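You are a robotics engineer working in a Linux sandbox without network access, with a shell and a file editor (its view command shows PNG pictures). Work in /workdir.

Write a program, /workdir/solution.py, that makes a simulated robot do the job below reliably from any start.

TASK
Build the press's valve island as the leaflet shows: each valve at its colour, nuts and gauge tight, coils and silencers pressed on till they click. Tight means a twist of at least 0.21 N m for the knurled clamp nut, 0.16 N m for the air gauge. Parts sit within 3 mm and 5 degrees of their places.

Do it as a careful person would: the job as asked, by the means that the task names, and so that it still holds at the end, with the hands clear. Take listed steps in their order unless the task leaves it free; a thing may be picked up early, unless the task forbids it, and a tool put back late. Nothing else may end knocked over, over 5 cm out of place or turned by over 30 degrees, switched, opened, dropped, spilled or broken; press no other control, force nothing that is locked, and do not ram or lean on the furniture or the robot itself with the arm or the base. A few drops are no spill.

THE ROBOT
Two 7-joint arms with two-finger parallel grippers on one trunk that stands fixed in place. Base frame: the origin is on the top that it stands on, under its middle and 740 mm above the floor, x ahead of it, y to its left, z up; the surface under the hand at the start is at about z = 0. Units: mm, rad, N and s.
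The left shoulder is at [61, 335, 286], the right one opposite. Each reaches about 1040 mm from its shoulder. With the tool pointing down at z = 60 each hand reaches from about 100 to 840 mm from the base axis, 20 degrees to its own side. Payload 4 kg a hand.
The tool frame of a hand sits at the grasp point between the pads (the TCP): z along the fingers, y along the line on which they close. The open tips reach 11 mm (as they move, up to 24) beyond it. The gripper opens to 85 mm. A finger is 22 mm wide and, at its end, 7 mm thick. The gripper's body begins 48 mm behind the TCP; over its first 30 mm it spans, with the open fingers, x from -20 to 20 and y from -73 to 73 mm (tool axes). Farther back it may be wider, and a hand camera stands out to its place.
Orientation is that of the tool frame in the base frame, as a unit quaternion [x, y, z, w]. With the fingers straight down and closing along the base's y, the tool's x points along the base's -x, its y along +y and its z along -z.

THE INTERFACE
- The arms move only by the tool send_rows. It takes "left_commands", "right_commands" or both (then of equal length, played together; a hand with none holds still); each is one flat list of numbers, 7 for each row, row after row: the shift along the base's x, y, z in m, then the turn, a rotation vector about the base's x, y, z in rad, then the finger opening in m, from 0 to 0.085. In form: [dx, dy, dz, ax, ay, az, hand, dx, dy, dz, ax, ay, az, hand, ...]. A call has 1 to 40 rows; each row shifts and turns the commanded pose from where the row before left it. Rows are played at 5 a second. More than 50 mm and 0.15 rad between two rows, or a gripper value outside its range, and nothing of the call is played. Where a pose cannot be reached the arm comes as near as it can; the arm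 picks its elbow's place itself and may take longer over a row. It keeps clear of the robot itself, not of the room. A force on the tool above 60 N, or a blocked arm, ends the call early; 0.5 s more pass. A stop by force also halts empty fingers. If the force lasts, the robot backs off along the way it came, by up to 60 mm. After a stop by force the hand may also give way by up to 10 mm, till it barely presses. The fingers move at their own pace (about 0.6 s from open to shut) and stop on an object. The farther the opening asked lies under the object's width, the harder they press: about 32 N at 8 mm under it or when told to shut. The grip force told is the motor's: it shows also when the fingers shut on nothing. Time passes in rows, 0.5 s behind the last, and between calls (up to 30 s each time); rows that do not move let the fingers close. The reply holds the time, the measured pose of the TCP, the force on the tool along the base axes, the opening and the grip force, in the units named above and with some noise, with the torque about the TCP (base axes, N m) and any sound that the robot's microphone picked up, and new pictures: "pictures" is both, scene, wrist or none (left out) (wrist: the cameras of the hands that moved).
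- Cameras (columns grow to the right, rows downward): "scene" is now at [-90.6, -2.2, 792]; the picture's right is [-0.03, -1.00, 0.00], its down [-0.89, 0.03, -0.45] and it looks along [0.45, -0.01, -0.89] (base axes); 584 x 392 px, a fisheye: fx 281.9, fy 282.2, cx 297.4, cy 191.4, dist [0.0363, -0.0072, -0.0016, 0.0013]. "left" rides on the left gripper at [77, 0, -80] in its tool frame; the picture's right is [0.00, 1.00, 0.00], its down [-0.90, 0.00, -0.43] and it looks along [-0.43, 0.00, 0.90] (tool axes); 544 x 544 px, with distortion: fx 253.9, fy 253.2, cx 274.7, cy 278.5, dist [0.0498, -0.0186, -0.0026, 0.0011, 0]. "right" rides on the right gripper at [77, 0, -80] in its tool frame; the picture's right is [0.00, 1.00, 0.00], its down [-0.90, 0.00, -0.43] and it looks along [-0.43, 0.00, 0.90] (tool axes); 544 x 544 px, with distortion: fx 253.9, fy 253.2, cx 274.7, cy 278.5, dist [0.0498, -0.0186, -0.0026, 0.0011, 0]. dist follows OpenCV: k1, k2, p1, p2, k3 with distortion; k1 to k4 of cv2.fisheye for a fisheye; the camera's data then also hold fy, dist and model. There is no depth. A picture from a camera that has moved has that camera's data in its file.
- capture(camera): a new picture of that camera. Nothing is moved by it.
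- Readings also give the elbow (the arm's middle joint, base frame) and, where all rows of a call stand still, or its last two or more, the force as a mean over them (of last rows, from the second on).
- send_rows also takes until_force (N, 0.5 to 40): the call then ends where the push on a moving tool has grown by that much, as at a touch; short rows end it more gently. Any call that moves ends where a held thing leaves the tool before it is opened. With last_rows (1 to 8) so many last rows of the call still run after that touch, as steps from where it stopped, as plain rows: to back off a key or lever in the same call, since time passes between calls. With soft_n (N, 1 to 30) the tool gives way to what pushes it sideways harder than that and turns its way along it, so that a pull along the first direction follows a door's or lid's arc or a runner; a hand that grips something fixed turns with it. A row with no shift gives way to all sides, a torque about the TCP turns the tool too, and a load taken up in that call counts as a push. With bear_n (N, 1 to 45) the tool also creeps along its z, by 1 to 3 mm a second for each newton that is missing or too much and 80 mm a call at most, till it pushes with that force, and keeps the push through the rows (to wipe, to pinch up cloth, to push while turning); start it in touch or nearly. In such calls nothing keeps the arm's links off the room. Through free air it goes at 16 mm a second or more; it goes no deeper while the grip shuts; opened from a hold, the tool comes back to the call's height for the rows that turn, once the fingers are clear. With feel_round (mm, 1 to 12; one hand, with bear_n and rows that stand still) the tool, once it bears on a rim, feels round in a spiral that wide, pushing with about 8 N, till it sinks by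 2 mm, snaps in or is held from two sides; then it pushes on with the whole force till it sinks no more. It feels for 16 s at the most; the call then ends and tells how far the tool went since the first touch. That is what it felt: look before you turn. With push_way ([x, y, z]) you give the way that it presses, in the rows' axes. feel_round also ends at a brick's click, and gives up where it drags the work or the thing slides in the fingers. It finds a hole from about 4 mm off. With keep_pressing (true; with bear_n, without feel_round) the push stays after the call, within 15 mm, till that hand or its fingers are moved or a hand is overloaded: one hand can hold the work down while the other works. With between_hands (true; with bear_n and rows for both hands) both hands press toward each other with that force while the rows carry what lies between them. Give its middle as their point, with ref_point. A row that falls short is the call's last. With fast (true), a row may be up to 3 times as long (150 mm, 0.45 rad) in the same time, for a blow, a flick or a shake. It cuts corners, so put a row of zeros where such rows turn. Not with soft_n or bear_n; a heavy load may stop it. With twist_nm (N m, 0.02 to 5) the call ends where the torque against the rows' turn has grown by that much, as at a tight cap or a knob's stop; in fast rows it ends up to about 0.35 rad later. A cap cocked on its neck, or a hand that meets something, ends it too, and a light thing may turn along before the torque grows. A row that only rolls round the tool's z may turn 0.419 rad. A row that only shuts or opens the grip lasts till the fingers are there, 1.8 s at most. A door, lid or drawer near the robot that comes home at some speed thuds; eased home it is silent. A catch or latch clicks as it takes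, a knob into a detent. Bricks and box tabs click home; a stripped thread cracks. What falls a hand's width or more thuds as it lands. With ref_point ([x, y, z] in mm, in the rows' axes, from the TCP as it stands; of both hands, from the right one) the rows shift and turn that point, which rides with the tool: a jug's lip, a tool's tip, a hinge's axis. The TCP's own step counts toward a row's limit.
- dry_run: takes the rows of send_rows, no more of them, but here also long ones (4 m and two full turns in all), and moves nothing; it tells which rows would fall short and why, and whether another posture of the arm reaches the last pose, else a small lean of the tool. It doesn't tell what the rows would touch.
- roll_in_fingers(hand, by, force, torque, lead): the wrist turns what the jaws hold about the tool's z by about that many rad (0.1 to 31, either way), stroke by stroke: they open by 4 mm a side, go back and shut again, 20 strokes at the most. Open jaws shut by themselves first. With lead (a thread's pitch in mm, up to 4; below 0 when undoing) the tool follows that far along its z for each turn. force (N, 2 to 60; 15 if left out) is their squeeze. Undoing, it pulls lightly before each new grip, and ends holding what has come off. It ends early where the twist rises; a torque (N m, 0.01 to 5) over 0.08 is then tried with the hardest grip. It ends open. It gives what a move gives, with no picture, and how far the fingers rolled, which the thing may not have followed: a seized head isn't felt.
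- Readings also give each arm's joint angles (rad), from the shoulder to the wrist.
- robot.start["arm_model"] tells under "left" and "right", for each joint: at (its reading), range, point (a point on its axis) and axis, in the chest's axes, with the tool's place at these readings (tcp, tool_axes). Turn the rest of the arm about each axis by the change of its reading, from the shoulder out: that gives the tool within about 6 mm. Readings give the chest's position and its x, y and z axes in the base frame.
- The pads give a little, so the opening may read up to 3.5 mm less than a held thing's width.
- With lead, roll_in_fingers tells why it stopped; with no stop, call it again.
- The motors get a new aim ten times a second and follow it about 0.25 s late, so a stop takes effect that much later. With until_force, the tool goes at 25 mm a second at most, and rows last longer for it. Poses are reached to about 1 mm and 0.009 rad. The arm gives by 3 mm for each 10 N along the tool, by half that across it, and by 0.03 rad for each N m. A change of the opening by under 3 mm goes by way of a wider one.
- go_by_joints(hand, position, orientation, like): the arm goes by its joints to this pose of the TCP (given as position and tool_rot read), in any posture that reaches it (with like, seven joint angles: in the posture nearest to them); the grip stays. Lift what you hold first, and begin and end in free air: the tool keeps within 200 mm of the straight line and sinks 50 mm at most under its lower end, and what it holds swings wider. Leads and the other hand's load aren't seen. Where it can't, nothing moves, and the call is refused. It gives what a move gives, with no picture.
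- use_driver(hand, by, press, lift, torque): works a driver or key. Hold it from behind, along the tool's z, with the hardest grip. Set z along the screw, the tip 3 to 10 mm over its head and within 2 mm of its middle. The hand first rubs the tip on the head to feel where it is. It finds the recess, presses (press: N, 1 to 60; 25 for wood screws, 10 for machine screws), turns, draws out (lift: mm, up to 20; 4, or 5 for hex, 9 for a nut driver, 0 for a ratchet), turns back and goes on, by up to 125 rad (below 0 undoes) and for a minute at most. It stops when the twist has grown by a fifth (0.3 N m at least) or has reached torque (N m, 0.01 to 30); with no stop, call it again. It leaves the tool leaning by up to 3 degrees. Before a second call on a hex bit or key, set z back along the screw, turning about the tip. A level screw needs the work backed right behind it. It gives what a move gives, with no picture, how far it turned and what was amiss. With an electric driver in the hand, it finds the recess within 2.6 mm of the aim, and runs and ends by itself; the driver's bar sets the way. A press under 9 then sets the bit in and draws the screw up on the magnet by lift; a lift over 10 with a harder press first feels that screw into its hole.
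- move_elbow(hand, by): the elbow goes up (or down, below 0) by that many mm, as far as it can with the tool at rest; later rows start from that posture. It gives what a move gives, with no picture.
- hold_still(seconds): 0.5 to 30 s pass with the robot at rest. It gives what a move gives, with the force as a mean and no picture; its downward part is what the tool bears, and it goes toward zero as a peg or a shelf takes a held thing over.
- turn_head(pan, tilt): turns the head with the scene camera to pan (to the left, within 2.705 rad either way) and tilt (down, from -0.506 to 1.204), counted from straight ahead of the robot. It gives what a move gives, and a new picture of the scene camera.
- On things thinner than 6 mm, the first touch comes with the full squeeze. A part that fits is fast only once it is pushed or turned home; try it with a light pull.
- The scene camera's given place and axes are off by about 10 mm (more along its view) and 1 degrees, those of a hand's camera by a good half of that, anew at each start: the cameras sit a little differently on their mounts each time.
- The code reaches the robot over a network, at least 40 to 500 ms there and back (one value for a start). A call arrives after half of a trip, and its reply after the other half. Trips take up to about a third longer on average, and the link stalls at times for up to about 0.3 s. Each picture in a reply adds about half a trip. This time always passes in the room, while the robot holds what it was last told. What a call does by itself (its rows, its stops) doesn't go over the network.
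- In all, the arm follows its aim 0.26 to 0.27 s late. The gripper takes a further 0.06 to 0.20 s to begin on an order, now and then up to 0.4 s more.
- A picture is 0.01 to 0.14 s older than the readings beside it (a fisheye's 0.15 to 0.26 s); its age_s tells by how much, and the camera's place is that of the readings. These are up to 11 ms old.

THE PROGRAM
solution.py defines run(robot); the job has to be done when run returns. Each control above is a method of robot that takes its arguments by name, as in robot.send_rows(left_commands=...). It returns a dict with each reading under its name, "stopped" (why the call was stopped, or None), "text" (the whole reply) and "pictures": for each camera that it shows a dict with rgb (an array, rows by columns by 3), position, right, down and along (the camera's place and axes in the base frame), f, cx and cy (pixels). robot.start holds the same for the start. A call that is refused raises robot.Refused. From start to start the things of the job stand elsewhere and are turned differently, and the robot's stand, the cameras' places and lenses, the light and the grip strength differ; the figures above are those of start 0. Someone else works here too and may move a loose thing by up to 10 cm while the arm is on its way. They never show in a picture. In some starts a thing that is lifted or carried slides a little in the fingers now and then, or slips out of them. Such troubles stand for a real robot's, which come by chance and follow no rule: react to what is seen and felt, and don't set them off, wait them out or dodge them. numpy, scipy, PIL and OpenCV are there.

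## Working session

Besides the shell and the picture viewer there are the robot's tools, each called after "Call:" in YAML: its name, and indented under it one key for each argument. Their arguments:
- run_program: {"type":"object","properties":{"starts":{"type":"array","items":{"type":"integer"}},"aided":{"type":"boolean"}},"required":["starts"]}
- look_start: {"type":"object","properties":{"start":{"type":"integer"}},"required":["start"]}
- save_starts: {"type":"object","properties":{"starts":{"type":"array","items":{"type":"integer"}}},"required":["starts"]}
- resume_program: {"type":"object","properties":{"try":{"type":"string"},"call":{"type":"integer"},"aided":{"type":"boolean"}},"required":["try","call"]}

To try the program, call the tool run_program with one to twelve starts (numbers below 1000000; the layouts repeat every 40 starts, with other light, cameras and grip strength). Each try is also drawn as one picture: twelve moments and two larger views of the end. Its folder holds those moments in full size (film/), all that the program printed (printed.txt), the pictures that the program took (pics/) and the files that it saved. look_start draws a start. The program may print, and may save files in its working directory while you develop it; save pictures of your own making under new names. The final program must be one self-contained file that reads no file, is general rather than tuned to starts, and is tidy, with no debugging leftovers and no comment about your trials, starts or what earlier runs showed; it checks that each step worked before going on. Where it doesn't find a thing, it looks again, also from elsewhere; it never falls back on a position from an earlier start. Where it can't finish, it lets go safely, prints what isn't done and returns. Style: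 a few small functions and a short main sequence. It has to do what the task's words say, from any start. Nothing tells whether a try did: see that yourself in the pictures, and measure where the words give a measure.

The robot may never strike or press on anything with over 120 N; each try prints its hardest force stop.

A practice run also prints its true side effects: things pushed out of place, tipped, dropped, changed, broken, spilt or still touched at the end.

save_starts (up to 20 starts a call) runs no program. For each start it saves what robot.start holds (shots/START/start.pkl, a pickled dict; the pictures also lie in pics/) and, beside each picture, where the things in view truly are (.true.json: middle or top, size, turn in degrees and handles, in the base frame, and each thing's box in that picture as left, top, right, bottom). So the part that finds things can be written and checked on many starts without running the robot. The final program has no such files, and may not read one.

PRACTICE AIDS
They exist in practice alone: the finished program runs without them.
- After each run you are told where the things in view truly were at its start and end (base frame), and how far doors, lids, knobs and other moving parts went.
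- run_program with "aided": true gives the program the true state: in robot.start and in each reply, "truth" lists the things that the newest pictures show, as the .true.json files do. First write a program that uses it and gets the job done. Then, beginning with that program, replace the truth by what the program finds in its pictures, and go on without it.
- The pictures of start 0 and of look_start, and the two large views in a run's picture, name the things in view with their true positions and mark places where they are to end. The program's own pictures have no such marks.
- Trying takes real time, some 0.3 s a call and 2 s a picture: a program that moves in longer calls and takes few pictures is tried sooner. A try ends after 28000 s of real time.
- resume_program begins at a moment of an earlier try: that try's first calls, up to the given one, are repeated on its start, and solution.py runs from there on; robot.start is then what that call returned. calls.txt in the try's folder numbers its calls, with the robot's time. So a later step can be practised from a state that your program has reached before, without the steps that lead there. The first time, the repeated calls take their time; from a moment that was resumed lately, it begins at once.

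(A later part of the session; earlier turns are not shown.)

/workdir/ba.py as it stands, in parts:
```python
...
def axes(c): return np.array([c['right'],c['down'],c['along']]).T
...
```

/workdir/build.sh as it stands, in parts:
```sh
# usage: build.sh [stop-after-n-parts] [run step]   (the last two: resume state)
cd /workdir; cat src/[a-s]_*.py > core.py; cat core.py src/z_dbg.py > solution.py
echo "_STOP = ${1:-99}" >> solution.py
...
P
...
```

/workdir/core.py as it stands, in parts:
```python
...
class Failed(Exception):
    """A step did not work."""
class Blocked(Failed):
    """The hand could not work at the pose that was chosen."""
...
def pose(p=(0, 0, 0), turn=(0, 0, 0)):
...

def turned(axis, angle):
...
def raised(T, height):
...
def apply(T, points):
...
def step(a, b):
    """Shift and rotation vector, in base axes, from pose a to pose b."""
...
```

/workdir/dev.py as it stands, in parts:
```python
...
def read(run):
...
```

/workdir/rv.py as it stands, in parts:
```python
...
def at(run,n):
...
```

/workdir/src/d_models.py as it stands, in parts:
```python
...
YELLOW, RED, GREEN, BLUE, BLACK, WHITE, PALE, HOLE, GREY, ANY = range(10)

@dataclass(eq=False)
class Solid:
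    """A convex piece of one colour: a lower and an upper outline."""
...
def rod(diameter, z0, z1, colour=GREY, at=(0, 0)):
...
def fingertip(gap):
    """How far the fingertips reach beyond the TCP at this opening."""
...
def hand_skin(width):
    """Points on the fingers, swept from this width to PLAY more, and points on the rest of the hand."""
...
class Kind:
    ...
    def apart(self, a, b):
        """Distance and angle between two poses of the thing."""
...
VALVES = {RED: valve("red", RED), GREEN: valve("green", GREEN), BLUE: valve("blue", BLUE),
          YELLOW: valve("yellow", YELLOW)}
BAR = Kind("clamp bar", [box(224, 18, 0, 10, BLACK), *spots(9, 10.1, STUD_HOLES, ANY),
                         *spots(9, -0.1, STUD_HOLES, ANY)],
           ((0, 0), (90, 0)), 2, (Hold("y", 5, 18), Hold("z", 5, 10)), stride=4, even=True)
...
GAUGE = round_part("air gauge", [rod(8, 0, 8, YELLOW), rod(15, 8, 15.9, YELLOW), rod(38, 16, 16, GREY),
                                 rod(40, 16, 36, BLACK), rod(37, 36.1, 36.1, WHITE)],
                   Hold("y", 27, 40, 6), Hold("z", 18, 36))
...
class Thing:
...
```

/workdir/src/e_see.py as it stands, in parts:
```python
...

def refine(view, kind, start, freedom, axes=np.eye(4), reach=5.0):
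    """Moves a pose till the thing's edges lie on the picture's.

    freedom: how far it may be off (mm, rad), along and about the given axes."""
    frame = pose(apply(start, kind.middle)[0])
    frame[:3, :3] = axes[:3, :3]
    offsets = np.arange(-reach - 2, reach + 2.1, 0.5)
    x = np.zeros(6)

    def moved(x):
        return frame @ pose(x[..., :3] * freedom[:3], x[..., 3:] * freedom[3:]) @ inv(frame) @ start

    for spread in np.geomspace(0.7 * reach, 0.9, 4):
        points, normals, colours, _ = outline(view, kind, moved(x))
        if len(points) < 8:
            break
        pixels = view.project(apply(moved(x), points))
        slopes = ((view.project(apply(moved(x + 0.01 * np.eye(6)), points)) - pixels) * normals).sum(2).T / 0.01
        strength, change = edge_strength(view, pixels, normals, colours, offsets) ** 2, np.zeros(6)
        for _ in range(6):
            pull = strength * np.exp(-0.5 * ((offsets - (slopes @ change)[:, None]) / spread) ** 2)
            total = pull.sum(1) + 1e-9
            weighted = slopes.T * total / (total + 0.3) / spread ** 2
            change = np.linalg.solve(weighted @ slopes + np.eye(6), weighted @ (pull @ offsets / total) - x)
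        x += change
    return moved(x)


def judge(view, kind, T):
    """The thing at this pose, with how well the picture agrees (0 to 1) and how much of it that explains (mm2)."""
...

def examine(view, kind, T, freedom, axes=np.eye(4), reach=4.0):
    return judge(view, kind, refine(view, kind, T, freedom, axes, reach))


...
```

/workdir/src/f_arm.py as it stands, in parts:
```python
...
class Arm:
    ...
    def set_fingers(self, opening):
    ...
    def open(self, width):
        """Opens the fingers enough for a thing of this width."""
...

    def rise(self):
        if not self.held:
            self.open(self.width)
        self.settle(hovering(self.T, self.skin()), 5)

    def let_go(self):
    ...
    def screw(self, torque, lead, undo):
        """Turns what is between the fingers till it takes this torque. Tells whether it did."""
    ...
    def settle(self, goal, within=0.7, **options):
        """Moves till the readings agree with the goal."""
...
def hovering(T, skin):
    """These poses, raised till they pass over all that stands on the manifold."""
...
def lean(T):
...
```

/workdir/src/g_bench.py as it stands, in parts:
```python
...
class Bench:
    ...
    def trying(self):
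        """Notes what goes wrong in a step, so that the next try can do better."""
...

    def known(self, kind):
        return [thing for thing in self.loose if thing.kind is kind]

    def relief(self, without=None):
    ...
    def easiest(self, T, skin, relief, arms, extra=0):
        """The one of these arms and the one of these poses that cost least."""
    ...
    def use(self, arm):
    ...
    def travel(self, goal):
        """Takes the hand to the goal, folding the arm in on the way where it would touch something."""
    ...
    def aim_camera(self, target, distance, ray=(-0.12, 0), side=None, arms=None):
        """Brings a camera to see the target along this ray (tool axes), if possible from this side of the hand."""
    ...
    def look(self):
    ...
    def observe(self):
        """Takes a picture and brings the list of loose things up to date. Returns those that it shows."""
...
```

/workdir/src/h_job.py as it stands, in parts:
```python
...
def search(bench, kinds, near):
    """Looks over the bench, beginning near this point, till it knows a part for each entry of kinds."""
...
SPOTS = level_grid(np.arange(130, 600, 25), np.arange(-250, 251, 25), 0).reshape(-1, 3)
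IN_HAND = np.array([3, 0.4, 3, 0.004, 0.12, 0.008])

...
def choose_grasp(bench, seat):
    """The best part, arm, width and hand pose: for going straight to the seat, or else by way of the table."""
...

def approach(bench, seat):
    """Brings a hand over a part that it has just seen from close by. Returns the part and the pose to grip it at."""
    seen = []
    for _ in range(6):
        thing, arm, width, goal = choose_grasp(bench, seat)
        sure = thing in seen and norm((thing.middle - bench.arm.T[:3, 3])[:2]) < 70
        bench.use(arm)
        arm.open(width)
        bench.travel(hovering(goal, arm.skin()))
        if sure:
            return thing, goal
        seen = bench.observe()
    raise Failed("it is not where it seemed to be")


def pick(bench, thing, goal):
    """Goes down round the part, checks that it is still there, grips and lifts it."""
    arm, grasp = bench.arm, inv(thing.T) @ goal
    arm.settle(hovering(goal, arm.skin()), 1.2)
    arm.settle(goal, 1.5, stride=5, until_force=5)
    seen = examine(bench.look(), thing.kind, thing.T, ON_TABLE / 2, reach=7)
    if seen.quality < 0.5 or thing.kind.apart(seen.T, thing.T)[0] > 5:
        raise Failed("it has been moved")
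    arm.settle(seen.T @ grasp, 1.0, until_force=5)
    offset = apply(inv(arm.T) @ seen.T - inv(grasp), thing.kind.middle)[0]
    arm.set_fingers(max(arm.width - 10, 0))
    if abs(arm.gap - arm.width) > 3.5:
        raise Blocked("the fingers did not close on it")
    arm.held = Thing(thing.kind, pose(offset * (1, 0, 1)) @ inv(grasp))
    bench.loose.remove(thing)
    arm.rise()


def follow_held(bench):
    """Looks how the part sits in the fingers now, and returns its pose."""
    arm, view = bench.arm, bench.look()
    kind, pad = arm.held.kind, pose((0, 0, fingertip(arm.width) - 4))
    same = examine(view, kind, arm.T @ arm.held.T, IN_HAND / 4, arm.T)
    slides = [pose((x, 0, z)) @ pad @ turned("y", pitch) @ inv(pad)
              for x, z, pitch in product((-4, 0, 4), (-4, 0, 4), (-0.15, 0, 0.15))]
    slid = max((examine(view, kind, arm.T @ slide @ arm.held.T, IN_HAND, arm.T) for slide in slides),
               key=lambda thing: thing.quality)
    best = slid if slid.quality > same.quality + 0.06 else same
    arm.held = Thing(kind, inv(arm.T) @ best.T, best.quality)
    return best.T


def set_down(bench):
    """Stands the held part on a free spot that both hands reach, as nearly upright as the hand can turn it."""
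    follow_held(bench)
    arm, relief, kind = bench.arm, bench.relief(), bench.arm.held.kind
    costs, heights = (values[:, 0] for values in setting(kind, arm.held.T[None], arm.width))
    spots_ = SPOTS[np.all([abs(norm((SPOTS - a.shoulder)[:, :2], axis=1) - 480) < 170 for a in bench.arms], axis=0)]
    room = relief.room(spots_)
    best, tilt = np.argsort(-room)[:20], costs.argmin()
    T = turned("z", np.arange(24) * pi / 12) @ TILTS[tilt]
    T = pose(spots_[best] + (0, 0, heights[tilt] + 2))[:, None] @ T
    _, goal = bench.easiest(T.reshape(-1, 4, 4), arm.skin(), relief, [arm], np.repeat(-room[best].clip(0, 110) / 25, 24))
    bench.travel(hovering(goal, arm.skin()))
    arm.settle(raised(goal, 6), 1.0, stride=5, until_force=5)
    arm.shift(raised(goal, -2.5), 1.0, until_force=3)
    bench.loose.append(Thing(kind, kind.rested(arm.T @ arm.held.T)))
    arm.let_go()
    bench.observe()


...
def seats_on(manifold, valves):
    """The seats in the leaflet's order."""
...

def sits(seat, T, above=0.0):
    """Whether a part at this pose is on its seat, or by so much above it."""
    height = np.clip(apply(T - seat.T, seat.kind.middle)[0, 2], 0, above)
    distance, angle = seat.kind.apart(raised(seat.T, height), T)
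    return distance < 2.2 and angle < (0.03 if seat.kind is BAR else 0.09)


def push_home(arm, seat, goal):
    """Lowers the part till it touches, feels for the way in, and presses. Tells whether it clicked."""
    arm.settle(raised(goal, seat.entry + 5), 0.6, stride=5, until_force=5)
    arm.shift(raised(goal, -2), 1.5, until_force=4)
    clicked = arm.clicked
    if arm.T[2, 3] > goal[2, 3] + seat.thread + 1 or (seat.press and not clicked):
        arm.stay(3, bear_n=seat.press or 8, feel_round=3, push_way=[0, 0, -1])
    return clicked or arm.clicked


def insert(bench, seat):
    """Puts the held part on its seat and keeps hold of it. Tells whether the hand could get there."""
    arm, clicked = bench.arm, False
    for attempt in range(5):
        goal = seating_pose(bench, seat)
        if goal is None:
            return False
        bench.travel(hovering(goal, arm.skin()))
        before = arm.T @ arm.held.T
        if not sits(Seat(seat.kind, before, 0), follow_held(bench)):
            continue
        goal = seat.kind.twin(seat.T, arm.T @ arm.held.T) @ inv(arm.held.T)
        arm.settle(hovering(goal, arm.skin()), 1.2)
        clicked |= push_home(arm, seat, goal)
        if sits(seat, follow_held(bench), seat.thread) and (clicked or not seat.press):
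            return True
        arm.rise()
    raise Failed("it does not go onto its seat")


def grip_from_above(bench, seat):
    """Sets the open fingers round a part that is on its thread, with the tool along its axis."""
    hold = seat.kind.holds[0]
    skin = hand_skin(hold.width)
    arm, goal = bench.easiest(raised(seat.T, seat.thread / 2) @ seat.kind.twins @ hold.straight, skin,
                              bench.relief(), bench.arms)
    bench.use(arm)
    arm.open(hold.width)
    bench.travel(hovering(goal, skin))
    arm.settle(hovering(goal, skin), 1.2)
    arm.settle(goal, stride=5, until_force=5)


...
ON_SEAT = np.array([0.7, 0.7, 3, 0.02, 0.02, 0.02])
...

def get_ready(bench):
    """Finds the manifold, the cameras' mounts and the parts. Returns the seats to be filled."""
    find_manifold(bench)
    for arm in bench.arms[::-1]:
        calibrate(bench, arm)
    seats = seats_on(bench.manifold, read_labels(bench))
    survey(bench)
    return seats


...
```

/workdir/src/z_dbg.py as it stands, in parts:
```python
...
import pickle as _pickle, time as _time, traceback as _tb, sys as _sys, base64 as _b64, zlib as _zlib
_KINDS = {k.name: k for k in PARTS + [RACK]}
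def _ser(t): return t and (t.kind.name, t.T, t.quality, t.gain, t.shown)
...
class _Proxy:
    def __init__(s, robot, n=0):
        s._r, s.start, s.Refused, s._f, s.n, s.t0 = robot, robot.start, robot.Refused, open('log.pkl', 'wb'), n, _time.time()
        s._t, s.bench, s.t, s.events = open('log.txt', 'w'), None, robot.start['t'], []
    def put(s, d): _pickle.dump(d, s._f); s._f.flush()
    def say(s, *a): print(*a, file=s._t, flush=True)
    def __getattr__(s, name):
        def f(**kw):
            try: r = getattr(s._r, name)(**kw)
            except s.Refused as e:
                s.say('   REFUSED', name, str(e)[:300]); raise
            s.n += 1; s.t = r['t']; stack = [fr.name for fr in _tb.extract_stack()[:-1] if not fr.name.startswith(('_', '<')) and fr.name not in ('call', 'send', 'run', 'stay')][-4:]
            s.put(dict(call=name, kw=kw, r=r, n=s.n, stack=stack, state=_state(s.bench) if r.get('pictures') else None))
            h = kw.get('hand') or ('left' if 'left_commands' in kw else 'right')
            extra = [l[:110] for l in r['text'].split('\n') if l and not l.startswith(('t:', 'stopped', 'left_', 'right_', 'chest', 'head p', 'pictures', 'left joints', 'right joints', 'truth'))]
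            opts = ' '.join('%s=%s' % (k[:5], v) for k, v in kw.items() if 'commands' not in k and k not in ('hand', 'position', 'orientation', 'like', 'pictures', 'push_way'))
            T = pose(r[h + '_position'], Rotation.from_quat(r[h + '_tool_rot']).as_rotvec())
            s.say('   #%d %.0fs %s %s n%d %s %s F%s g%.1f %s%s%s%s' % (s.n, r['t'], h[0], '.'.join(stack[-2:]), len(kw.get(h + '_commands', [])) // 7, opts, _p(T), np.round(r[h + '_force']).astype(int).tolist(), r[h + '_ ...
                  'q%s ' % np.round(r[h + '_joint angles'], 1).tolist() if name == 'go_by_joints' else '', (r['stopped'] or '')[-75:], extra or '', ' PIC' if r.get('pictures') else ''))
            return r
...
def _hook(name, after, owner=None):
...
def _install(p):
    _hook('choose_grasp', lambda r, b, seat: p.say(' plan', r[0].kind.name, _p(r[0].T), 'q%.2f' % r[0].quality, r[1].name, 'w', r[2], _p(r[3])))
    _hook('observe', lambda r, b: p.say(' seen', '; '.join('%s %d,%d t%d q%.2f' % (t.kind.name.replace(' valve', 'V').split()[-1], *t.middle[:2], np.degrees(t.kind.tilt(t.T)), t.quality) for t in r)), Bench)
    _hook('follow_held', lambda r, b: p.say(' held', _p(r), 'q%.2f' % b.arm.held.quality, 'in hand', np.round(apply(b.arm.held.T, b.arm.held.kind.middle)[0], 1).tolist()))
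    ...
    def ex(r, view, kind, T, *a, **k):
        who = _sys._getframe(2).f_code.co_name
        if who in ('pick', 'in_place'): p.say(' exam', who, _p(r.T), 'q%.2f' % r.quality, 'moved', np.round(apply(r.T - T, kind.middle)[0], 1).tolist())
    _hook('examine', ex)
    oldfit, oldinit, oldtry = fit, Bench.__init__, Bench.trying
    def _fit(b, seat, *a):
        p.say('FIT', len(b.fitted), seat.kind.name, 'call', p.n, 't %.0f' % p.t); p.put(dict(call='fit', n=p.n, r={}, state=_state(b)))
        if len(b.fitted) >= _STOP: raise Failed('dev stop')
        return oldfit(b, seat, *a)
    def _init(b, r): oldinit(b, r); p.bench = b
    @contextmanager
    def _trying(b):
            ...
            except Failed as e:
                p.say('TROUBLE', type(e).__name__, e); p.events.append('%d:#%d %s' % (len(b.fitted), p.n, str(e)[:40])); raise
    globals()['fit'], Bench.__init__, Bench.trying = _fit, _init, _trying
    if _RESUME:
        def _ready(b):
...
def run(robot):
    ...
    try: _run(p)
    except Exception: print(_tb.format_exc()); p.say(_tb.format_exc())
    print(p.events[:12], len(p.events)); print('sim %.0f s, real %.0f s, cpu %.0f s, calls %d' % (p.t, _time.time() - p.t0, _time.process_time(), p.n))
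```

View /workdir/pics/m.png

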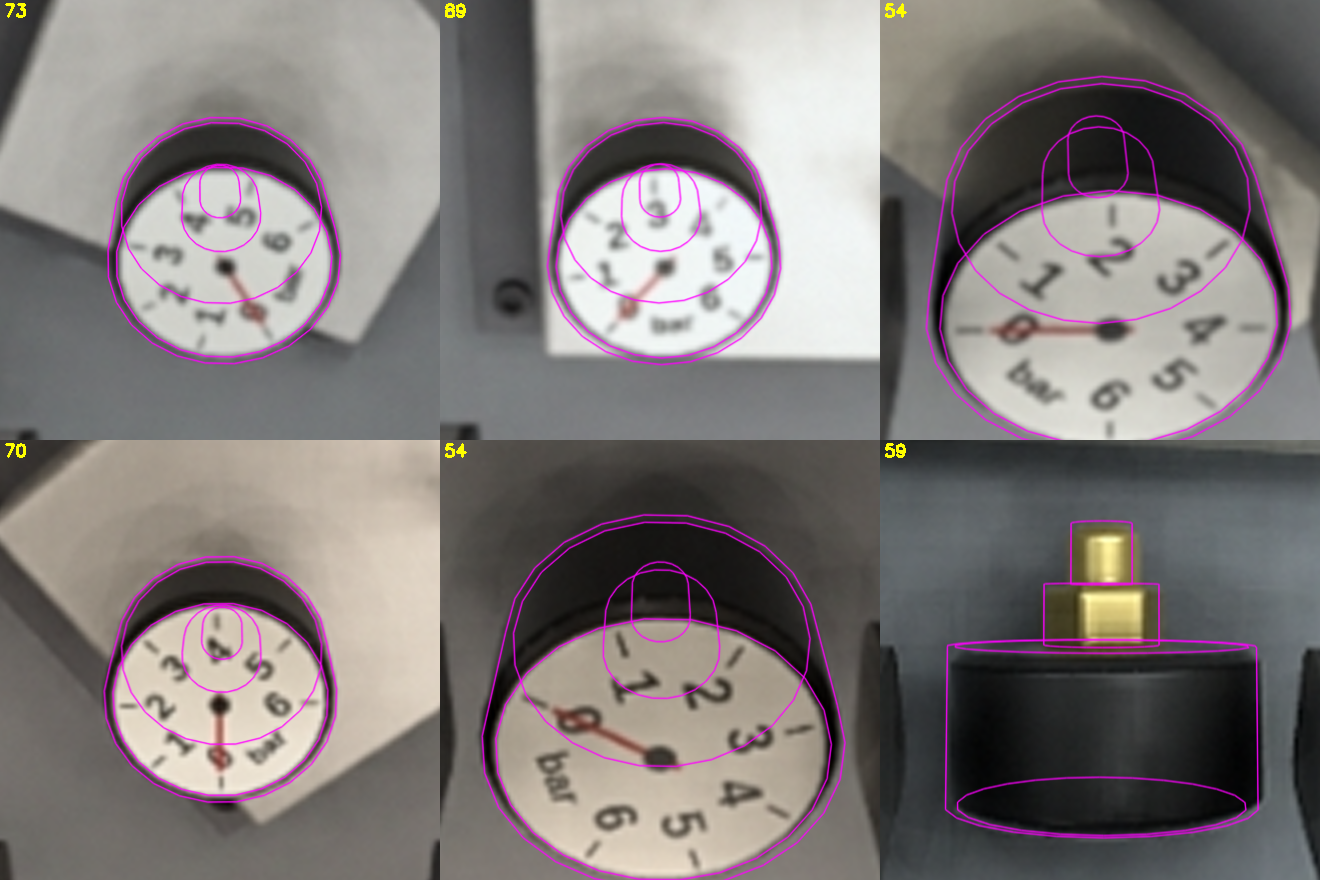

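```bash
cd /workdir
python3 - <<'P'
def sub(p,*pairs):
    s=open(p).read()
    for a,b in pairs:
        assert s.count(a)==1,(p,a,s.count(a)); s=s.replace(a,b)
    open(p,'w').write(s)
sub('src/d_models.py',("rod(37, 36.1, 36.1, WHITE)","rod(36.4, 36.1, 36.1, WHITE)"),("rod(40, 16, 36, BLACK)","rod(39.4, 16, 36, BLACK)"))
sub('src/e_see.py',('''def refine(view, kind, start, freedom, axes=np.eye(4), reach=5.0):''','def refine(view, kind, start, freedom, frame, reach):'),
('''along and about the given axes."""
    frame = pose(apply(start, kind.middle)[0])
    frame[:3, :3] = axes[:3, :3]
''','''along and about the frame's axes."""
    if kind.folds == 24:
        freedom = freedom * np.r_[1, 1, 1, 1 - (start[:3, 2] @ frame[:3, :3]) ** 2]
'''),
('''def examine(view, kind, T, freedom, axes=np.eye(4), reach=4.0):
    return judge(view, kind, refine(view, kind, T, freedom, axes, reach))''','''def examine(view, kind, T, freedom, frame=None, reach=4.0):
    frame = pose(apply(T, kind.middle)[0]) if frame is None else frame
    return judge(view, kind, refine(view, kind, T, freedom, frame, reach))'''))
s=open('src/h_job.py').read()
def between(a,b,new):
    global s
    i=s.index(a); j=s.index(b,i); s=s[:i]+new+s[j:]
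between('def approach','def pick','''def approach(bench, seat):
    """Brings a hand over a part that it has just seen from close by. Returns the part and the pose to grip it at."""
    seen, sought = [], None
    for attempt in range(6):
        thing, arm, width, goal = choose_grasp(bench, seat)
        sure = thing in seen and norm(thing.middle - sought.middle) < 70
        if sure or (lean(goal) < 0.3 and thing is not sought):
            bench.use(arm)
            arm.open(width)
            bench.travel(hovering(goal, arm.skin()))
        else:
            bench.aim_camera(thing.middle, 200, side=turned("z", 2.4 * attempt)[:2, 0] if attempt else None, arms=[arm])
        if sure:
            return thing, goal
        seen, sought = bench.observe(), thing
    bench.loose = [other for other in bench.loose if other is not thing]
    raise Failed("it is not where it seemed to be")


''')
between('def follow_held','def set_down','''def follow_held(bench):
    """Looks whether the part has slid up or down or has swung in the fingers, and returns its pose."""
    arm, view = bench.arm, bench.look()
    kind, was = arm.held.kind, arm.T @ arm.held.T
    pads = arm.T @ pose((0, 0, fingertip(arm.width) - 4)) @ turned("y", np.arctan2(arm.T[2, 0], arm.T[2, 2]))
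    same = examine(view, kind, was, UNMOVED, pads)
    slid = max((examine(view, kind, pads @ pose((0, 0, z), (0, swing, 0)) @ inv(pads) @ was, SLIDING, pads)
                for z, swing in product((-8, -4, 0, 4), (-0.15, 0, 0.15))), key=lambda thing: thing.quality)
    best = slid if slid.quality > same.quality + 0.08 else same
    arm.held = Thing(kind, inv(arm.T) @ best.T, best.quality)
    return best.T


''')
s=s.replace("IN_HAND = np.array([3, 0.4, 3, 0.004, 0.12, 0.008])","UNMOVED, SLIDING = np.array([[0.05, 0.05, 0.05, 0, 0.002, 0.002], [0.05, 0.05, 3, 0, 0.1, 0.002]])")
between('def sits','def push_home','''def sits(seat, T, above=0.0, aside=2.0):
    """Whether a part at this pose is on its seat, or by up to so much above it."""
    miss = apply(T - seat.T, seat.kind.middle)[0]
    return (norm(miss[:2]) < aside and -3 < miss[2] < above + 2
            and seat.kind.apart(seat.T, T)[1] < aside * (0.015 if seat.kind is BAR else 0.045))


''')
s=s.replace("if sits(seat, follow_held(bench), seat.thread) and","if sits(seat, follow_held(bench), seat.thread, 5) and")
between('def grip_from_above','def get_ready','''def regrip(bench, seat, T):
    """Grips a part that stands on its seat at this pose, with the tool along its axis."""
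    hold = seat.kind.holds[0]
    skin = hand_skin(hold.width)
    arm, goal = bench.easiest(T @ seat.kind.twins @ hold.straight, skin, bench.relief(), bench.arms)
    bench.use(arm)
    arm.open(hold.width)
    bench.travel(hovering(goal, skin))
    arm.settle(hovering(goal, skin), 1.2)
    arm.settle(goal, stride=5, until_force=5)
    arm.grip(Thing(seat.kind, inv(hold.straight)))


def find_on_seat(bench, seat):
    """Lets go and looks from above. Returns the part's pose if it stands on its seat or on the way down to it."""
    bench.arm.let_go()
    if lean(bench.arm.T) > 0.3 or norm((bench.arm.T - seat.T)[:2, 3]) > 20:
        bench.aim_camera(apply(seat.T, seat.kind.middle)[0], 150, (-0.45, 0))
    view = bench.look()
    seen = max((examine(view, seat.kind, raised(seat.T, z), ON_SEAT) for z in np.arange(0, seat.entry + 3, 4)),
               key=lambda thing: thing.quality)
    return seen.T if seen.quality > 0.5 and sits(seat, seen.T, seat.entry) else None


def fetch(bench, seat, wanted):
    """Picks up a part for this seat; looks for parts first if there are fewer than wanted."""
    bench.arm.rise()
    if bench.arm.held:
        set_down(bench)
    if bench.lost is not None or not bench.known(seat.kind):
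        near, bench.lost = bench.arm.T[:3, 3] * (1, 1, 0) if bench.lost is None else bench.lost, None
        search(bench, [seat.kind] * wanted, near)
    pick(bench, *approach(bench, seat))


def fit(bench, seat, wanted):
    """Fetches a part and fixes it on its seat, trying again when something goes wrong."""
    standing, screwed = None, 0
    for _ in range(12):
        with bench.trying():
            if bench.lost is not None and bench.over_manifold(bench.lost):
                standing = find_on_seat(bench, seat)
            if standing is None:
                fetch(bench, seat, wanted)
            else:
                bench.lost = None
                regrip(bench, seat, standing)
            upright = lean(bench.arm.T) < 0.05
            if (standing is None or not seat.torque) and not insert(bench, seat):
                continue
            done = not seat.torque
            if seat.torque and lean(bench.arm.T) < 0.05 and norm((bench.arm.T - seat.T)[:2, 3]) < 3:
                done, screwed = bench.arm.screw(seat.torque, seat.lead, undo=screwed > 1), screwed + 1
            standing = find_on_seat(bench, seat)
            if done and standing is not None and sits(seat, standing):
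                return bench.fitted.append(Thing(seat.kind, seat.T))
            bench.trouble = "it does not sit right"
    raise Failed(f"the {seat.kind.name}: {bench.trouble}")


''')
s=s.replace("            upright = lean(bench.arm.T) < 0.05\n","")
s=s.replace('''@dataclass(eq=False)
class Seat:''','''ON_SEAT = np.array([0.1, 0.1, 3, 0.004, 0.004, 0.004])


@dataclass(eq=False)
class Seat:''')
s=s.replace('''    arm.set_fingers(max(arm.width - 10, 0))
    if abs(arm.gap - arm.width) > 3.5:
        raise Blocked("the fingers did not close on it")
    arm.held = Thing(thing.kind, pose(offset * (1, 0, 1)) @ inv(grasp))
''','''    arm.grip(Thing(thing.kind, pose(offset * (1, 0, 1)) @ inv(grasp)))
''')
open('src/h_job.py','w').write(s)
sub('src/f_arm.py',('''    def rise(self):''','''    def grip(self, thing):
        """Closes the fingers on a thing, whose pose is given in the tool's frame."""
        self.set_fingers(max(self.width - 10, 0))
        if abs(self.gap - self.width) > 3.5:
            raise Blocked("the fingers did not close on it")
        self.held = thing

    def rise(self):'''))
sub('src/g_bench.py',('''    def known(self, kind):''','''    def over_manifold(self, point):
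        return (abs(apply(inv(self.manifold), point)[0, :2]) < (80, 220)).all()

    def known(self, kind):'''))
sub('src/z_dbg.py',("('pick', 'in_place')","('pick',)"),
("    _hook('examine', ex)\n","""    _hook('examine', ex)
    _hook('find_on_seat', lambda r, b, seat: p.say(' onseat', None if r is None else np.round(apply(r - seat.T, seat.kind.middle)[0], 1).tolist()))
    _hook('find_manifold', lambda r, b: 'truth' in p.start and p.turn_head(pan=2.6, tilt=-0.4))
"""),
("p.events.append('%d:#%d %s' % (len(b.fitted), p.n, str(e)[:40])); raise","""p.events.append('%d:#%d %s' % (len(b.fitted), p.n, str(e)[:40]))
                if len(p.events) > _TROUBLES: raise RuntimeError('dev: too many troubles')
                raise"""),
("        def f(**kw):\n","        def f(**kw):\n            if s.t > s.tfit + _SLOW: raise RuntimeError('dev: step too slow')\n"),
("None, robot.start['t'], []\n","None, robot.start['t'], []; s.tfit = s.t\n"),
("        if len(b.fitted) >= _STOP","        p.tfit = p.t\n        if len(b.fitted) >= _STOP"),
("except Exception: print(_tb.format_exc()); p.say(_tb.format_exc())","except Exception: print(_tb.format_exc()[-400:] if 'dev:' not in _tb.format_exc() else _tb.format_exc()[-40:]); p.say(_tb.format_exc())"),
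("_KINDS = {","_TROUBLES, _SLOW = 12, 480\n_KINDS = {"),
("print(p.events[:12], len(p.events));","print(len(p.bench.fitted), 'fitted', p.events[:12]);"))
P
sh build.sh && python3 -c "import solution" && cat > t20.py <<'P'
from rv import *
for run,ns in (('014_start0',(60,68)),('014_start3',(59,65,82,87)),('014_start11',(64,)),('014_start8',(58,))):
    for n in ns:
        b,v=at(run,n); was=b.arm.T@b.arm.held.T; T=S.follow_held(b); print(run,n,S.step(was,T)*[1,1,1,57,57,57],round(b.arm.held.quality,2))
for run,ns,k in (('014_start0',(73,80,89,96),0),('014_start3',(70,),0),('014_start3',(90,),1)):
    for n in ns:
        b,v=at(run,n); seat=S.seats_on(b.manifold,list(S.VALVES.values()))[k]; b.arm.let_go=lambda:0; T=S.find_on_seat(b,seat); print(run,n,None if T is None else S.step(seat.T,T)*[1,1,1,57,57,57])
P
python3 t20.py
```

```text
014_start0 60 [ 0.  -0.  -0.1 -0.1  0.1  0. ] 0.41
014_start0 68 [ 0.  -0.  -0.1 -0.1  0.1  0. ] 0.62
014_start3 59 [-0.1 -0.   0.  -0.1  0.  -0. ] 0.65
014_start3 65 [-0.   0.1 -0.1 -0.1  0.  -0. ] 0.83
014_start3 82 [ 0.1  0.  -0.  -0.  -0.  -0.1] 1.0
014_start3 87 [ 0. -0. -0.  0. -0. -0.] 0.97
014_start11 64 [-1.5  0.4 -0.1  0.6  2.   0. ] 0.94
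014_start8 58 [ 0.  -0.  -0.1  0.1  0.   0. ] 0.86
014_start0 73 [-0.1  0.1  0.5  0.1 -0.   0. ]
014_start0 80 [ 0.   0.1  0.8 -0.1  0.2  0. ]
014_start0 89 [-0.1  0.  -0.4 -0.   0.1  0. ]
014_start0 96 [-0.1  0.1  0.1 -0.2  0.1  0. ]
014_start3 70 [ 0.1  0.1  0.1 -0.2  0.3  0. ]
014_start3 90 [-0.  -0.  -0.8  0.   0.  -0.1]
```

Call:
run_program:
  starts: [0,2,3,8,9,11,12,22]
  aided: true

```text
start 0: the program ran to its end; ended at 391 s after 120 calls; force stops 0; side effects: none; picture: runs/015_start0/film.png
truly, at the start (base frame, mm): throttle plate middle [263.0, 316.0, 6.0], turned -120.0 degrees; blue valve middle [598.0, 169.0, 24.0], turned 31.0 degrees; throttle plate middle [69.0, 162.0, 6.0], turned 31.0 degrees; red valve middle [396.0, 25.0, 24.0], turned -24.0 degrees; throttle plate middle [339.0, 332.0, 6.0], turned 149.0 degrees; green valve middle [338.0, 171.0, 24.0], turned -129.0 degrees; throttle plate middle [239.0, 401.0, 6.0], turned 44.0 degrees; yellow valve middle [413.0, 184.0, 24.0], turned 170.0 degrees; black clamp bar middle [474.0, 216.0, 5.0], turned -92.0 degrees; black coil middle [234.0, -362.0, 16.0], turned 75.0 degrees; black coil middle [251.0, -415.0, 16.0], turned -66.0 degrees; knurled clamp nut middle [447.0, -262.0, 7.0], turned 178.0 degrees; white silencer middle [388.0, -366.0, 24.0], turned 134.0 degrees; knurled clamp nut middle [458.0, -322.0, 7.0], turned 167.0 degrees; white silencer middle [304.0, -479.0, 24.0], turned -115.0 degrees; air gauge middle [355.0, -485.0, 28.0], turned -90.0 degrees
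truly, at the end (base frame, mm): throttle plate middle [263.0, 316.0, 6.0], turned -120.0 degrees; blue valve middle [598.0, 169.0, 24.0], turned 31.0 degrees; throttle plate middle [69.0, 162.0, 6.0], turned 31.0 degrees; red valve middle [396.0, 25.0, 24.0], turned -24.0 degrees; throttle plate middle [339.0, 332.0, 6.0], turned 149.0 degrees; green valve middle [338.0, 171.0, 24.0], turned -129.0 degrees; yellow valve middle [413.0, 184.0, 24.0], turned 170.0 degrees; black clamp bar middle [474.0, 216.0, 5.0], turned -92.0 degrees; black coil middle [234.0, -362.0, 16.0], turned 75.0 degrees; black coil middle [251.0, -415.0, 16.0], turned -66.0 degrees; black coil middle [136.0, -387.0, 16.0], turned -137.0 degrees; black coil middle [161.0, -437.0, 16.0], turned -165.0 degrees; knurled clamp nut middle [447.0, -262.0, 7.0], turned 178.0 degrees; white silencer middle [388.0, -366.0, 24.0], turned 134.0 degrees; knurled clamp nut middle [458.0, -322.0, 7.0], turned 167.0 degrees; white silencer middle [304.0, -479.0, 24.0], turned -115.0 degrees
Stopped: the air gauge: it has been moved. Not fitted: air gauge, throttle plate, throttle plate, throttle plate, throttle plate, blue valve, red valve, green valve, yellow valve, clamp bar, clamp nut, clamp nut, coil, coil, coil, coil, silencer, silencer
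0 fitted ['0:#53 it has been moved', '0:#57 it has been moved', '0:#64 it has been moved', '0:#71 it has been moved', '0:#77 it has been moved', '0:#83 it has been moved', '0:#90 it has been moved', '0:#97 it has been moved', '0:#103 it has been moved', '0:#107 it has been moved', '0:#112 it has been moved', '0:#118 it has been moved']
sim 391 s, real 567 s, cpu 131 s, calls 120

start 2: the program ran to its end; ended at 1477 s after 438 calls; force stops 0; side effects: none; picture: runs/015_start2/film.png
truly, at the start (base frame, mm): throttle plate middle [480.0, 518.0, 6.0], turned -75.0 degrees; blue valve middle [345.0, 360.0, 24.0], turned -173.0 degrees; throttle plate middle [457.0, 40.0, 6.0], turned 77.0 degrees; red valve middle [432.0, 147.0, 24.0], turned 163.0 degrees; throttle plate middle [546.0, 195.0, 6.0], turned -55.0 degrees; green valve middle [368.0, 439.0, 24.0], turned -96.0 degrees; throttle plate middle [193.0, 400.0, 6.0], turned -81.0 degrees; yellow valve middle [397.0, 230.0, 24.0], turned 156.0 degrees; black clamp bar middle [295.0, 506.0, 5.0], turned 86.0 degrees; black coil middle [142.0, -208.0, 16.0], turned 39.0 degrees; black coil middle [208.0, -297.0, 16.0], turned 111.0 degrees; black coil middle [203.0, -375.0, 16.0], turned 94.0 degrees; black coil middle [258.0, -462.0, 16.0], turned 8.0 degrees; knurled clamp nut middle [475.0, -84.0, 7.0], turned -35.0 degrees; white silencer middle [355.0, -176.0, 8.0], turned 106.0 degrees; knurled clamp nut middle [566.0, -326.0, 7.0], turned -161.0 degrees
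truly, at the end (base frame, mm): black coil middle [208.0, -297.0, 16.0], turned 111.0 degrees; black coil middle [203.0, -375.0, 16.0], turned 94.0 degrees; black coil middle [258.0, -462.0, 16.0], turned 8.0 degrees
^^^^^^
RuntimeError: dev: step too slow

10 fitted ['1:#79 it slipped out of the fingers', '8:#294 it does not go onto its seat', '10:#385 it slipped out of the fingers', '10:#424 the robot refused: it found no way there', '10:#435 the robot refused: it found no way there']
sim 1477 s, real 2094 s, cpu 165 s, calls 436

start 3: the program ran to its end; ended at 979 s after 318 calls; force stops 0; side effects: none; picture: runs/015_start3/film.png
truly, at the start (base frame, mm): throttle plate middle [403.0, -64.0, 6.0], turned 122.0 degrees; blue valve middle [280.0, 292.0, 24.0], turned 94.0 degrees; throttle plate middle [342.0, 392.0, 6.0], turned -172.0 degrees; red valve middle [374.0, 254.0, 24.0], turned 87.0 degrees; throttle plate middle [93.0, 204.0, 6.0], turned -171.0 degrees; green valve middle [407.0, 401.0, 24.0], turned 28.0 degrees; throttle plate middle [299.0, 495.0, 6.0], turned -169.0 degrees; yellow valve middle [397.0, 310.0, 24.0], turned 115.0 degrees; black clamp bar middle [544.0, 341.0, 5.0], turned 123.0 degrees; black coil middle [185.0, -257.0, 16.0], turned 80.0 degrees; black coil middle [232.0, -351.0, 16.0], turned -108.0 degrees; black coil middle [310.0, -388.0, 16.0], turned 8.0 degrees; black coil middle [260.0, -403.0, 16.0], turned -35.0 degrees; knurled clamp nut middle [389.0, -125.0, 7.0], turned -27.0 degrees; white silencer middle [449.0, -254.0, 24.0], turned -33.0 degrees; knurled clamp nut middle [525.0, -365.0, 7.0], turned -52.0 degrees
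truly, at the end (base frame, mm): green valve middle [407.0, 401.0, 24.0], turned 28.0 degrees; black clamp bar middle [544.0, 341.0, 5.0], turned 123.0 degrees; black coil middle [310.0, -388.0, 16.0], turned 8.0 degrees; black coil middle [260.0, -403.0, 16.0], turned -35.0 degrees; white silencer middle [449.0, -254.0, 24.0], turned -33.0 degrees; knurled clamp nut middle [525.0, -365.0, 7.0], turned -52.0 degrees; white silencer middle [448.0, -212.0, 24.0], turned -18.0 degrees; leaflet middle [634.0, -13.0, 133.0], turned -88.0 degrees
^^^^^^
RuntimeError: dev: step too slow

5 fitted ['5:#203 it does not go onto its seat', '5:#252 the robot refused: it found no way there', '5:#260 the robot refused: it found no way there', '5:#308 there is none within reach']
sim 979 s, real 1377 s, cpu 160 s, calls 316

start 8: the program ran to its end; ended at 948 s after 310 calls; force stops 0; side effects: none; picture: runs/015_start8/film.png
truly, at the start (base frame, mm): throttle plate middle [269.0, 256.0, 6.0], turned -98.0 degrees; blue valve middle [360.0, 156.0, 24.0], turned -77.0 degrees; throttle plate middle [109.0, 188.0, 6.0], turned -138.0 degrees; red valve middle [406.0, 92.0, 24.0], turned -72.0 degrees; throttle plate middle [372.0, -26.0, 6.0], turned 86.0 degrees; green valve middle [161.0, 365.0, 24.0], turned -87.0 degrees; throttle plate middle [518.0, 203.0, 6.0], turned 166.0 degrees; yellow valve middle [236.0, 165.0, 24.0], turned 83.0 degrees; black clamp bar middle [354.0, 441.0, 5.0], turned 12.0 degrees; black coil middle [74.0, -247.0, 16.0], turned 48.0 degrees; black coil middle [185.0, -426.0, 16.0], turned -86.0 degrees; black coil middle [209.0, -565.0, 16.0], turned 77.0 degrees; knurled clamp nut middle [453.0, -215.0,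 7.0], turned -30.0 degrees; white silencer middle [395.0, -315.0, 24.0], turned 143.0 degrees; knurled clamp nut middle [369.0, -446.0, 7.0], turned 84.0 degrees; white silencer middle [248.0, -371.0, 24.0], turned -179.0 degrees
truly, at the end (base frame, mm): throttle plate middle [225.0, -80.0, 40.0], turned -90.0 degrees; blue valve middle [224.0, -40.0, 70.0], turned -90.0 degrees; throttle plate middle [225.0, -120.0, 40.0], turned -90.0 degrees; red valve middle [225.0, -80.0, 70.0], turned -89.0 degrees; green valve middle [225.0, -119.0, 70.0], turned -90.0 degrees; throttle plate middle [225.0, -161.0, 40.0], turned 90.0 degrees; yellow valve middle [225.0, -160.0, 70.0], turned -90.0 degrees; black clamp bar middle [210.0, -100.0, 82.0], turned -90.0 degrees; black coil middle [74.0, -247.0, 16.0], turned 48.0 degrees; black coil middle [185.0, -426.0, 16.0], turned -86.0 degrees; black coil middle [107.0, -470.0, 16.0], turned -87.0 degrees; black coil middle [209.0, -565.0, 16.0], turned 77.0 degrees; knurled clamp nut middle [369.0, -446.0, 7.0], turned 84.0 degrees; white silencer middle [248.0, -371.0, 24.0], turned -179.0 degrees; air gauge middle [225.0, 55.0, 54.0], turned 179.0 degrees
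Stopped: the clamp bar: no hand can get there. Not fitted: clamp bar, clamp nut, clamp nut, coil, coil, coil, coil, silencer, silencer
9 fitted ['9:#307 no hand can get there', '9:#307 no hand can get there', '9:#307 no hand can get there', '9:#307 no hand can get there', '9:#307 no hand can get there', '9:#307 no hand can get there', '9:#307 no hand can get there', '9:#307 no hand can get there', '9:#307 no hand can get there', '9:#307 no hand can get there', '9:#307 no hand can get there']
sim 947 s, real 1293 s, cpu 135 s, calls 310

start 9: the program ran to its end; ended at 1201 s after 363 calls; force stops 0; side effects: none; picture: runs/015_start9/film.png
truly, at the start (base frame, mm): throttle plate middle [98.0, -169.0, 6.0], turned 13.0 degrees; blue valve middle [259.0, 157.0, 24.0], turned 35.0 degrees; throttle plate middle [350.0, -93.0, 6.0], turned -88.0 degrees; red valve middle [261.0, 51.0, 24.0], turned -134.0 degrees; throttle plate middle [78.0, 152.0, 6.0], turned 69.0 degrees; green valve middle [136.0, 279.0, 24.0], turned 166.0 degrees; throttle plate middle [61.0, 70.0, 6.0], turned -91.0 degrees; yellow valve middle [353.0, 147.0, 24.0], turned -81.0 degrees; black clamp bar middle [465.0, 210.0, 5.0], turned 113.0 degrees; black coil middle [188.0, -440.0, 16.0], turned -5.0 degrees; black coil middle [96.0, -587.0, 16.0], turned -175.0 degrees; black coil middle [328.0, -675.0, 16.0], turned 150.0 degrees; knurled clamp nut middle [384.0, -362.0, 7.0], turned 8.0 degrees; white silencer middle [272.0, -447.0, 8.0], turned -54.0 degrees; knurled clamp nut middle [368.0, -481.0, 7.0], turned 27.0 degrees; white silencer middle [272.0, -499.0, 24.0], turned 135.0 degrees
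truly, at the end (base frame, mm): throttle plate middle [225.0, -180.0, 40.0], turned 90.0 degrees; blue valve middle [225.0, -140.0, 70.0], turned -90.0 degrees; throttle plate middle [225.0, -140.0, 40.0], turned -90.0 degrees; red valve middle [261.0, 51.0, 24.0], turned -134.0 degrees; throttle plate middle [224.0, -221.0, 40.0], turned 90.0 degrees; green valve middle [136.0, 279.0, 24.0], turned 166.0 degrees; throttle plate middle [225.0, -260.0, 40.0], turned 90.0 degrees; yellow valve middle [353.0, 147.0, 24.0], turned -81.0 degrees; black clamp bar middle [465.0, 210.0, 5.0], turned 113.0 degrees; black coil middle [129.0, -485.0, 16.0], turned -160.0 degrees; black coil middle [188.0, -440.0, 16.0], turned -5.0 degrees; black coil middle [96.0, -587.0, 16.0], turned -175.0 degrees; black coil middle [328.0, -675.0, 16.0], turned 150.0 degrees; white silencer middle [272.0, -447.0, 8.0], turned -54.0 degrees; knurled clamp nut middle [368.0, -481.0, 7.0], turned 27.0 degrees; white silencer middle [272.0, -499.0, 24.0], turned 135.0 degrees
^^^^^^
RuntimeError: dev: step too slow

5 fitted ['3:#130 it has been moved', '5:#236 the robot refused: it found no way there', '5:#241 the robot refused: it found no way there', '5:#254 the robot refused: it found no way there', '5:#291 there is none within reach', '5:#355 the robot refused: it found no way there', '5:#355 the robot refused: it found no way there']
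sim 1200 s, real 1463 s, cpu 182 s, calls 358

start 11: the program ran to its end; ended at 903 s after 275 calls; force stops 0; side effects: none; picture: runs/015_start11/film.png
truly, at the start (base frame, mm): throttle plate middle [190.0, 301.0, 6.0], turned 22.0 degrees; blue valve middle [515.0, 431.0, 24.0], turned 17.0 degrees; throttle plate middle [427.0, 358.0, 6.0], turned -79.0 degrees; red valve middle [289.0, 341.0, 24.0], turned -122.0 degrees; throttle plate middle [367.0, 180.0, 6.0], turned -65.0 degrees; green valve middle [297.0, 536.0, 24.0], turned 91.0 degrees; throttle plate middle [265.0, 410.0, 6.0], turned 173.0 degrees; yellow valve middle [498.0, 270.0, 24.0], turned -110.0 degrees; black clamp bar middle [466.0, 120.0, 5.0], turned 109.0 degrees; black coil middle [281.0, -195.0, 16.0], turned -93.0 degrees; black coil middle [131.0, -271.0, 16.0], turned 154.0 degrees; black coil middle [276.0, -246.0, 16.0], turned -125.0 degrees; black coil middle [159.0, -336.0, 16.0], turned -7.0 degrees; knurled clamp nut middle [485.0, -135.0, 7.0], turned 34.0 degrees; white silencer middle [366.0, -170.0, 24.0], turned -83.0 degrees; knurled clamp nut middle [473.0, -311.0, 7.0], turned -83.0 degrees
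truly, at the end (base frame, mm): throttle plate middle [190.0, 301.0, 6.0], turned 22.0 degrees; blue valve middle [515.0, 431.0, 24.0], turned 17.0 degrees; throttle plate middle [274.0, 110.0, 40.0], turned -90.0 degrees; red valve middle [289.0, 341.0, 24.0], turned -122.0 degrees; throttle plate middle [274.0, 30.0, 40.0], turned -90.0 degrees; green valve middle [297.0, 536.0, 24.0], turned 91.0 degrees; throttle plate middle [274.0, 70.0, 40.0], turned 89.0 degrees; yellow valve middle [498.0, 270.0, 24.0], turned -110.0 degrees; black clamp bar middle [466.0, 120.0, 5.0], turned 109.0 degrees; air gauge middle [275.0, 205.0, 54.0], turned 37.0 degrees
^^
RuntimeError: dev: too many troubles

4 fitted ['3:#153 there is none within reach', '3:#162 there is none within reach', '3:#171 there is none within reach', '4:#221 there is none within reach', '4:#227 there is none within reach', '4:#233 there is none within reach', '4:#239 there is none within reach', '4:#245 there is none within reach', '4:#251 there is none within reach', '4:#257 there is none within reach', '4:#263 there is none within reach', '4:#269 there is none within reach']
sim 903 s, real 1198 s, cpu 175 s, calls 275

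start 12: the program ran to its end; ended at 1105 s after 351 calls; force stops 0; side effects: vi valve is still touched; picture: runs/015_start12/film.png
truly, at the start (base frame, mm): throttle plate middle [277.0, 342.0, 6.0], turned -35.0 degrees; blue valve middle [246.0, 412.0, 24.0], turned 54.0 degrees; throttle plate middle [118.0, 259.0, 6.0], turned 175.0 degrees; red valve middle [275.0, 242.0, 24.0], turned 88.0 degrees; throttle plate middle [157.0, 25.0, 6.0], turned 164.0 degrees; green valve middle [443.0, 480.0, 24.0], turned -154.0 degrees; throttle plate middle [409.0, 226.0, 6.0], turned 107.0 degrees; yellow valve middle [270.0, 282.0, 24.0], turned -87.0 degrees; black clamp bar middle [466.0, 263.0, 5.0], turned -90.0 degrees; black coil middle [279.0, -316.0, 16.0], turned -136.0 degrees; black coil middle [157.0, -358.0, 16.0], turned 168.0 degrees; black coil middle [231.0, -428.0, 16.0], turned -137.0 degrees; black coil middle [260.0, -556.0, 16.0], turned 18.0 degrees; knurled clamp nut middle [393.0, -259.0, 7.0], turned -15.0 degrees; white silencer middle [452.0, -321.0, 24.0], turned 81.0 degrees; knurled clamp nut middle [445.0, -413.0, 7.0], turned 101.0 degrees
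truly, at the end (base frame, mm): throttle plate middle [274.0, -30.0, 40.0], turned -90.0 degrees; blue valve middle [127.0, -12.0, 151.0], turned -75.0 degrees; throttle plate middle [275.0, -110.0, 40.0], turned -90.0 degrees; throttle plate middle [275.0, 10.0, 40.0], turned 90.0 degrees; throttle plate middle [275.0, -70.0, 40.0], turned -90.0 degrees; black coil middle [279.0, -316.0, 16.0], turned -136.0 degrees; black coil middle [157.0, -358.0, 16.0], turned 168.0 degrees; black coil middle [231.0, -428.0, 16.0], turned -137.0 degrees; black coil middle [260.0, -556.0, 16.0], turned 18.0 degrees; white silencer middle [293.0, -378.0, 24.0], turned 98.0 degrees; air gauge middle [275.0, 105.0, 54.0], turned 159.0 degrees
^^^^^^
RuntimeError: dev: step too slow

5 fitted ['5:#177 it slipped out of the fingers']
sim 1105 s, real 1529 s, cpu 158 s, calls 351

start 22: the program ran to its end; ended at 771 s after 230 calls; force stops 0; side effects: vi valve is still touched; picture: runs/015_start22/film.png
truly, at the start (base frame, mm): throttle plate middle [321.0, 417.0, 6.0], turned 8.0 degrees; blue valve middle [507.0, 489.0, 24.0], turned 101.0 degrees; red valve middle [366.0, 296.0, 24.0], turned -116.0 degrees; throttle plate middle [566.0, 337.0, 6.0], turned -41.0 degrees; green valve middle [402.0, 579.0, 24.0], turned 66.0 degrees; throttle plate middle [109.0, 218.0, 6.0], turned 115.0 degrees; yellow valve middle [415.0, 350.0, 24.0], turned 93.0 degrees; black clamp bar middle [149.0, 428.0, 5.0], turned 6.0 degrees; black coil middle [190.0, -190.0, 16.0], turned -10.0 degrees; black coil middle [115.0, -246.0, 16.0], turned 142.0 degrees; black coil middle [234.0, -230.0, 16.0], turned -125.0 degrees; black coil middle [176.0, -354.0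, 16.0], turned -46.0 degrees; knurled clamp nut middle [391.0, -124.0, 7.0], turned 48.0 degrees; white silencer middle [416.0, -236.0, 24.0], turned -91.0 degrees; knurled clamp nut middle [460.0, -301.0, 7.0], turned 33.0 degrees; white silencer middle [355.0, -270.0, 28.0], turned -90.0 degrees
truly, at the end (base frame, mm): blue valve middle [275.0, 110.0, 70.0], turned -90.0 degrees; red valve middle [275.0, 70.0, 70.0], turned -90.0 degrees; green valve middle [185.0, 647.0, 329.0], turned -19.0 degrees; throttle plate middle [275.0, 110.0, 40.0], turned 90.0 degrees; yellow valve middle [415.0, 350.0, 24.0], turned 93.0 degrees; black clamp bar middle [149.0, 428.0, 5.0], turned 6.0 degrees; black coil middle [115.0, -246.0, 16.0], turned 142.0 degrees; black coil middle [176.0, -354.0, 16.0], turned -46.0 degrees; white silencer middle [416.0, -236.0, 24.0], turned -91.0 degrees; air gauge middle [275.0, 205.0, 54.0], turned 8.0 degrees
Stopped: the green valve: no hand can get there. Not fitted: green valve, yellow valve, clamp bar, clamp nut, clamp nut, coil, coil, coil, coil, silencer, silencer
7 fitted ['7:#206 it slipped out of the fingers', '7:#219 no hand can get there', '7:#220 no hand can get there', '7:#221 no hand can get there', '7:#222 no hand can get there', '7:#223 no hand can get there', '7:#224 no hand can get there', '7:#225 no hand can get there', '7:#226 no hand can get there', '7:#227 no hand can get there', '7:#228 no hand can get there', '7:#229 no hand can get there']
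sim 771 s, real 1081 s, cpu 107 s, calls 230
```

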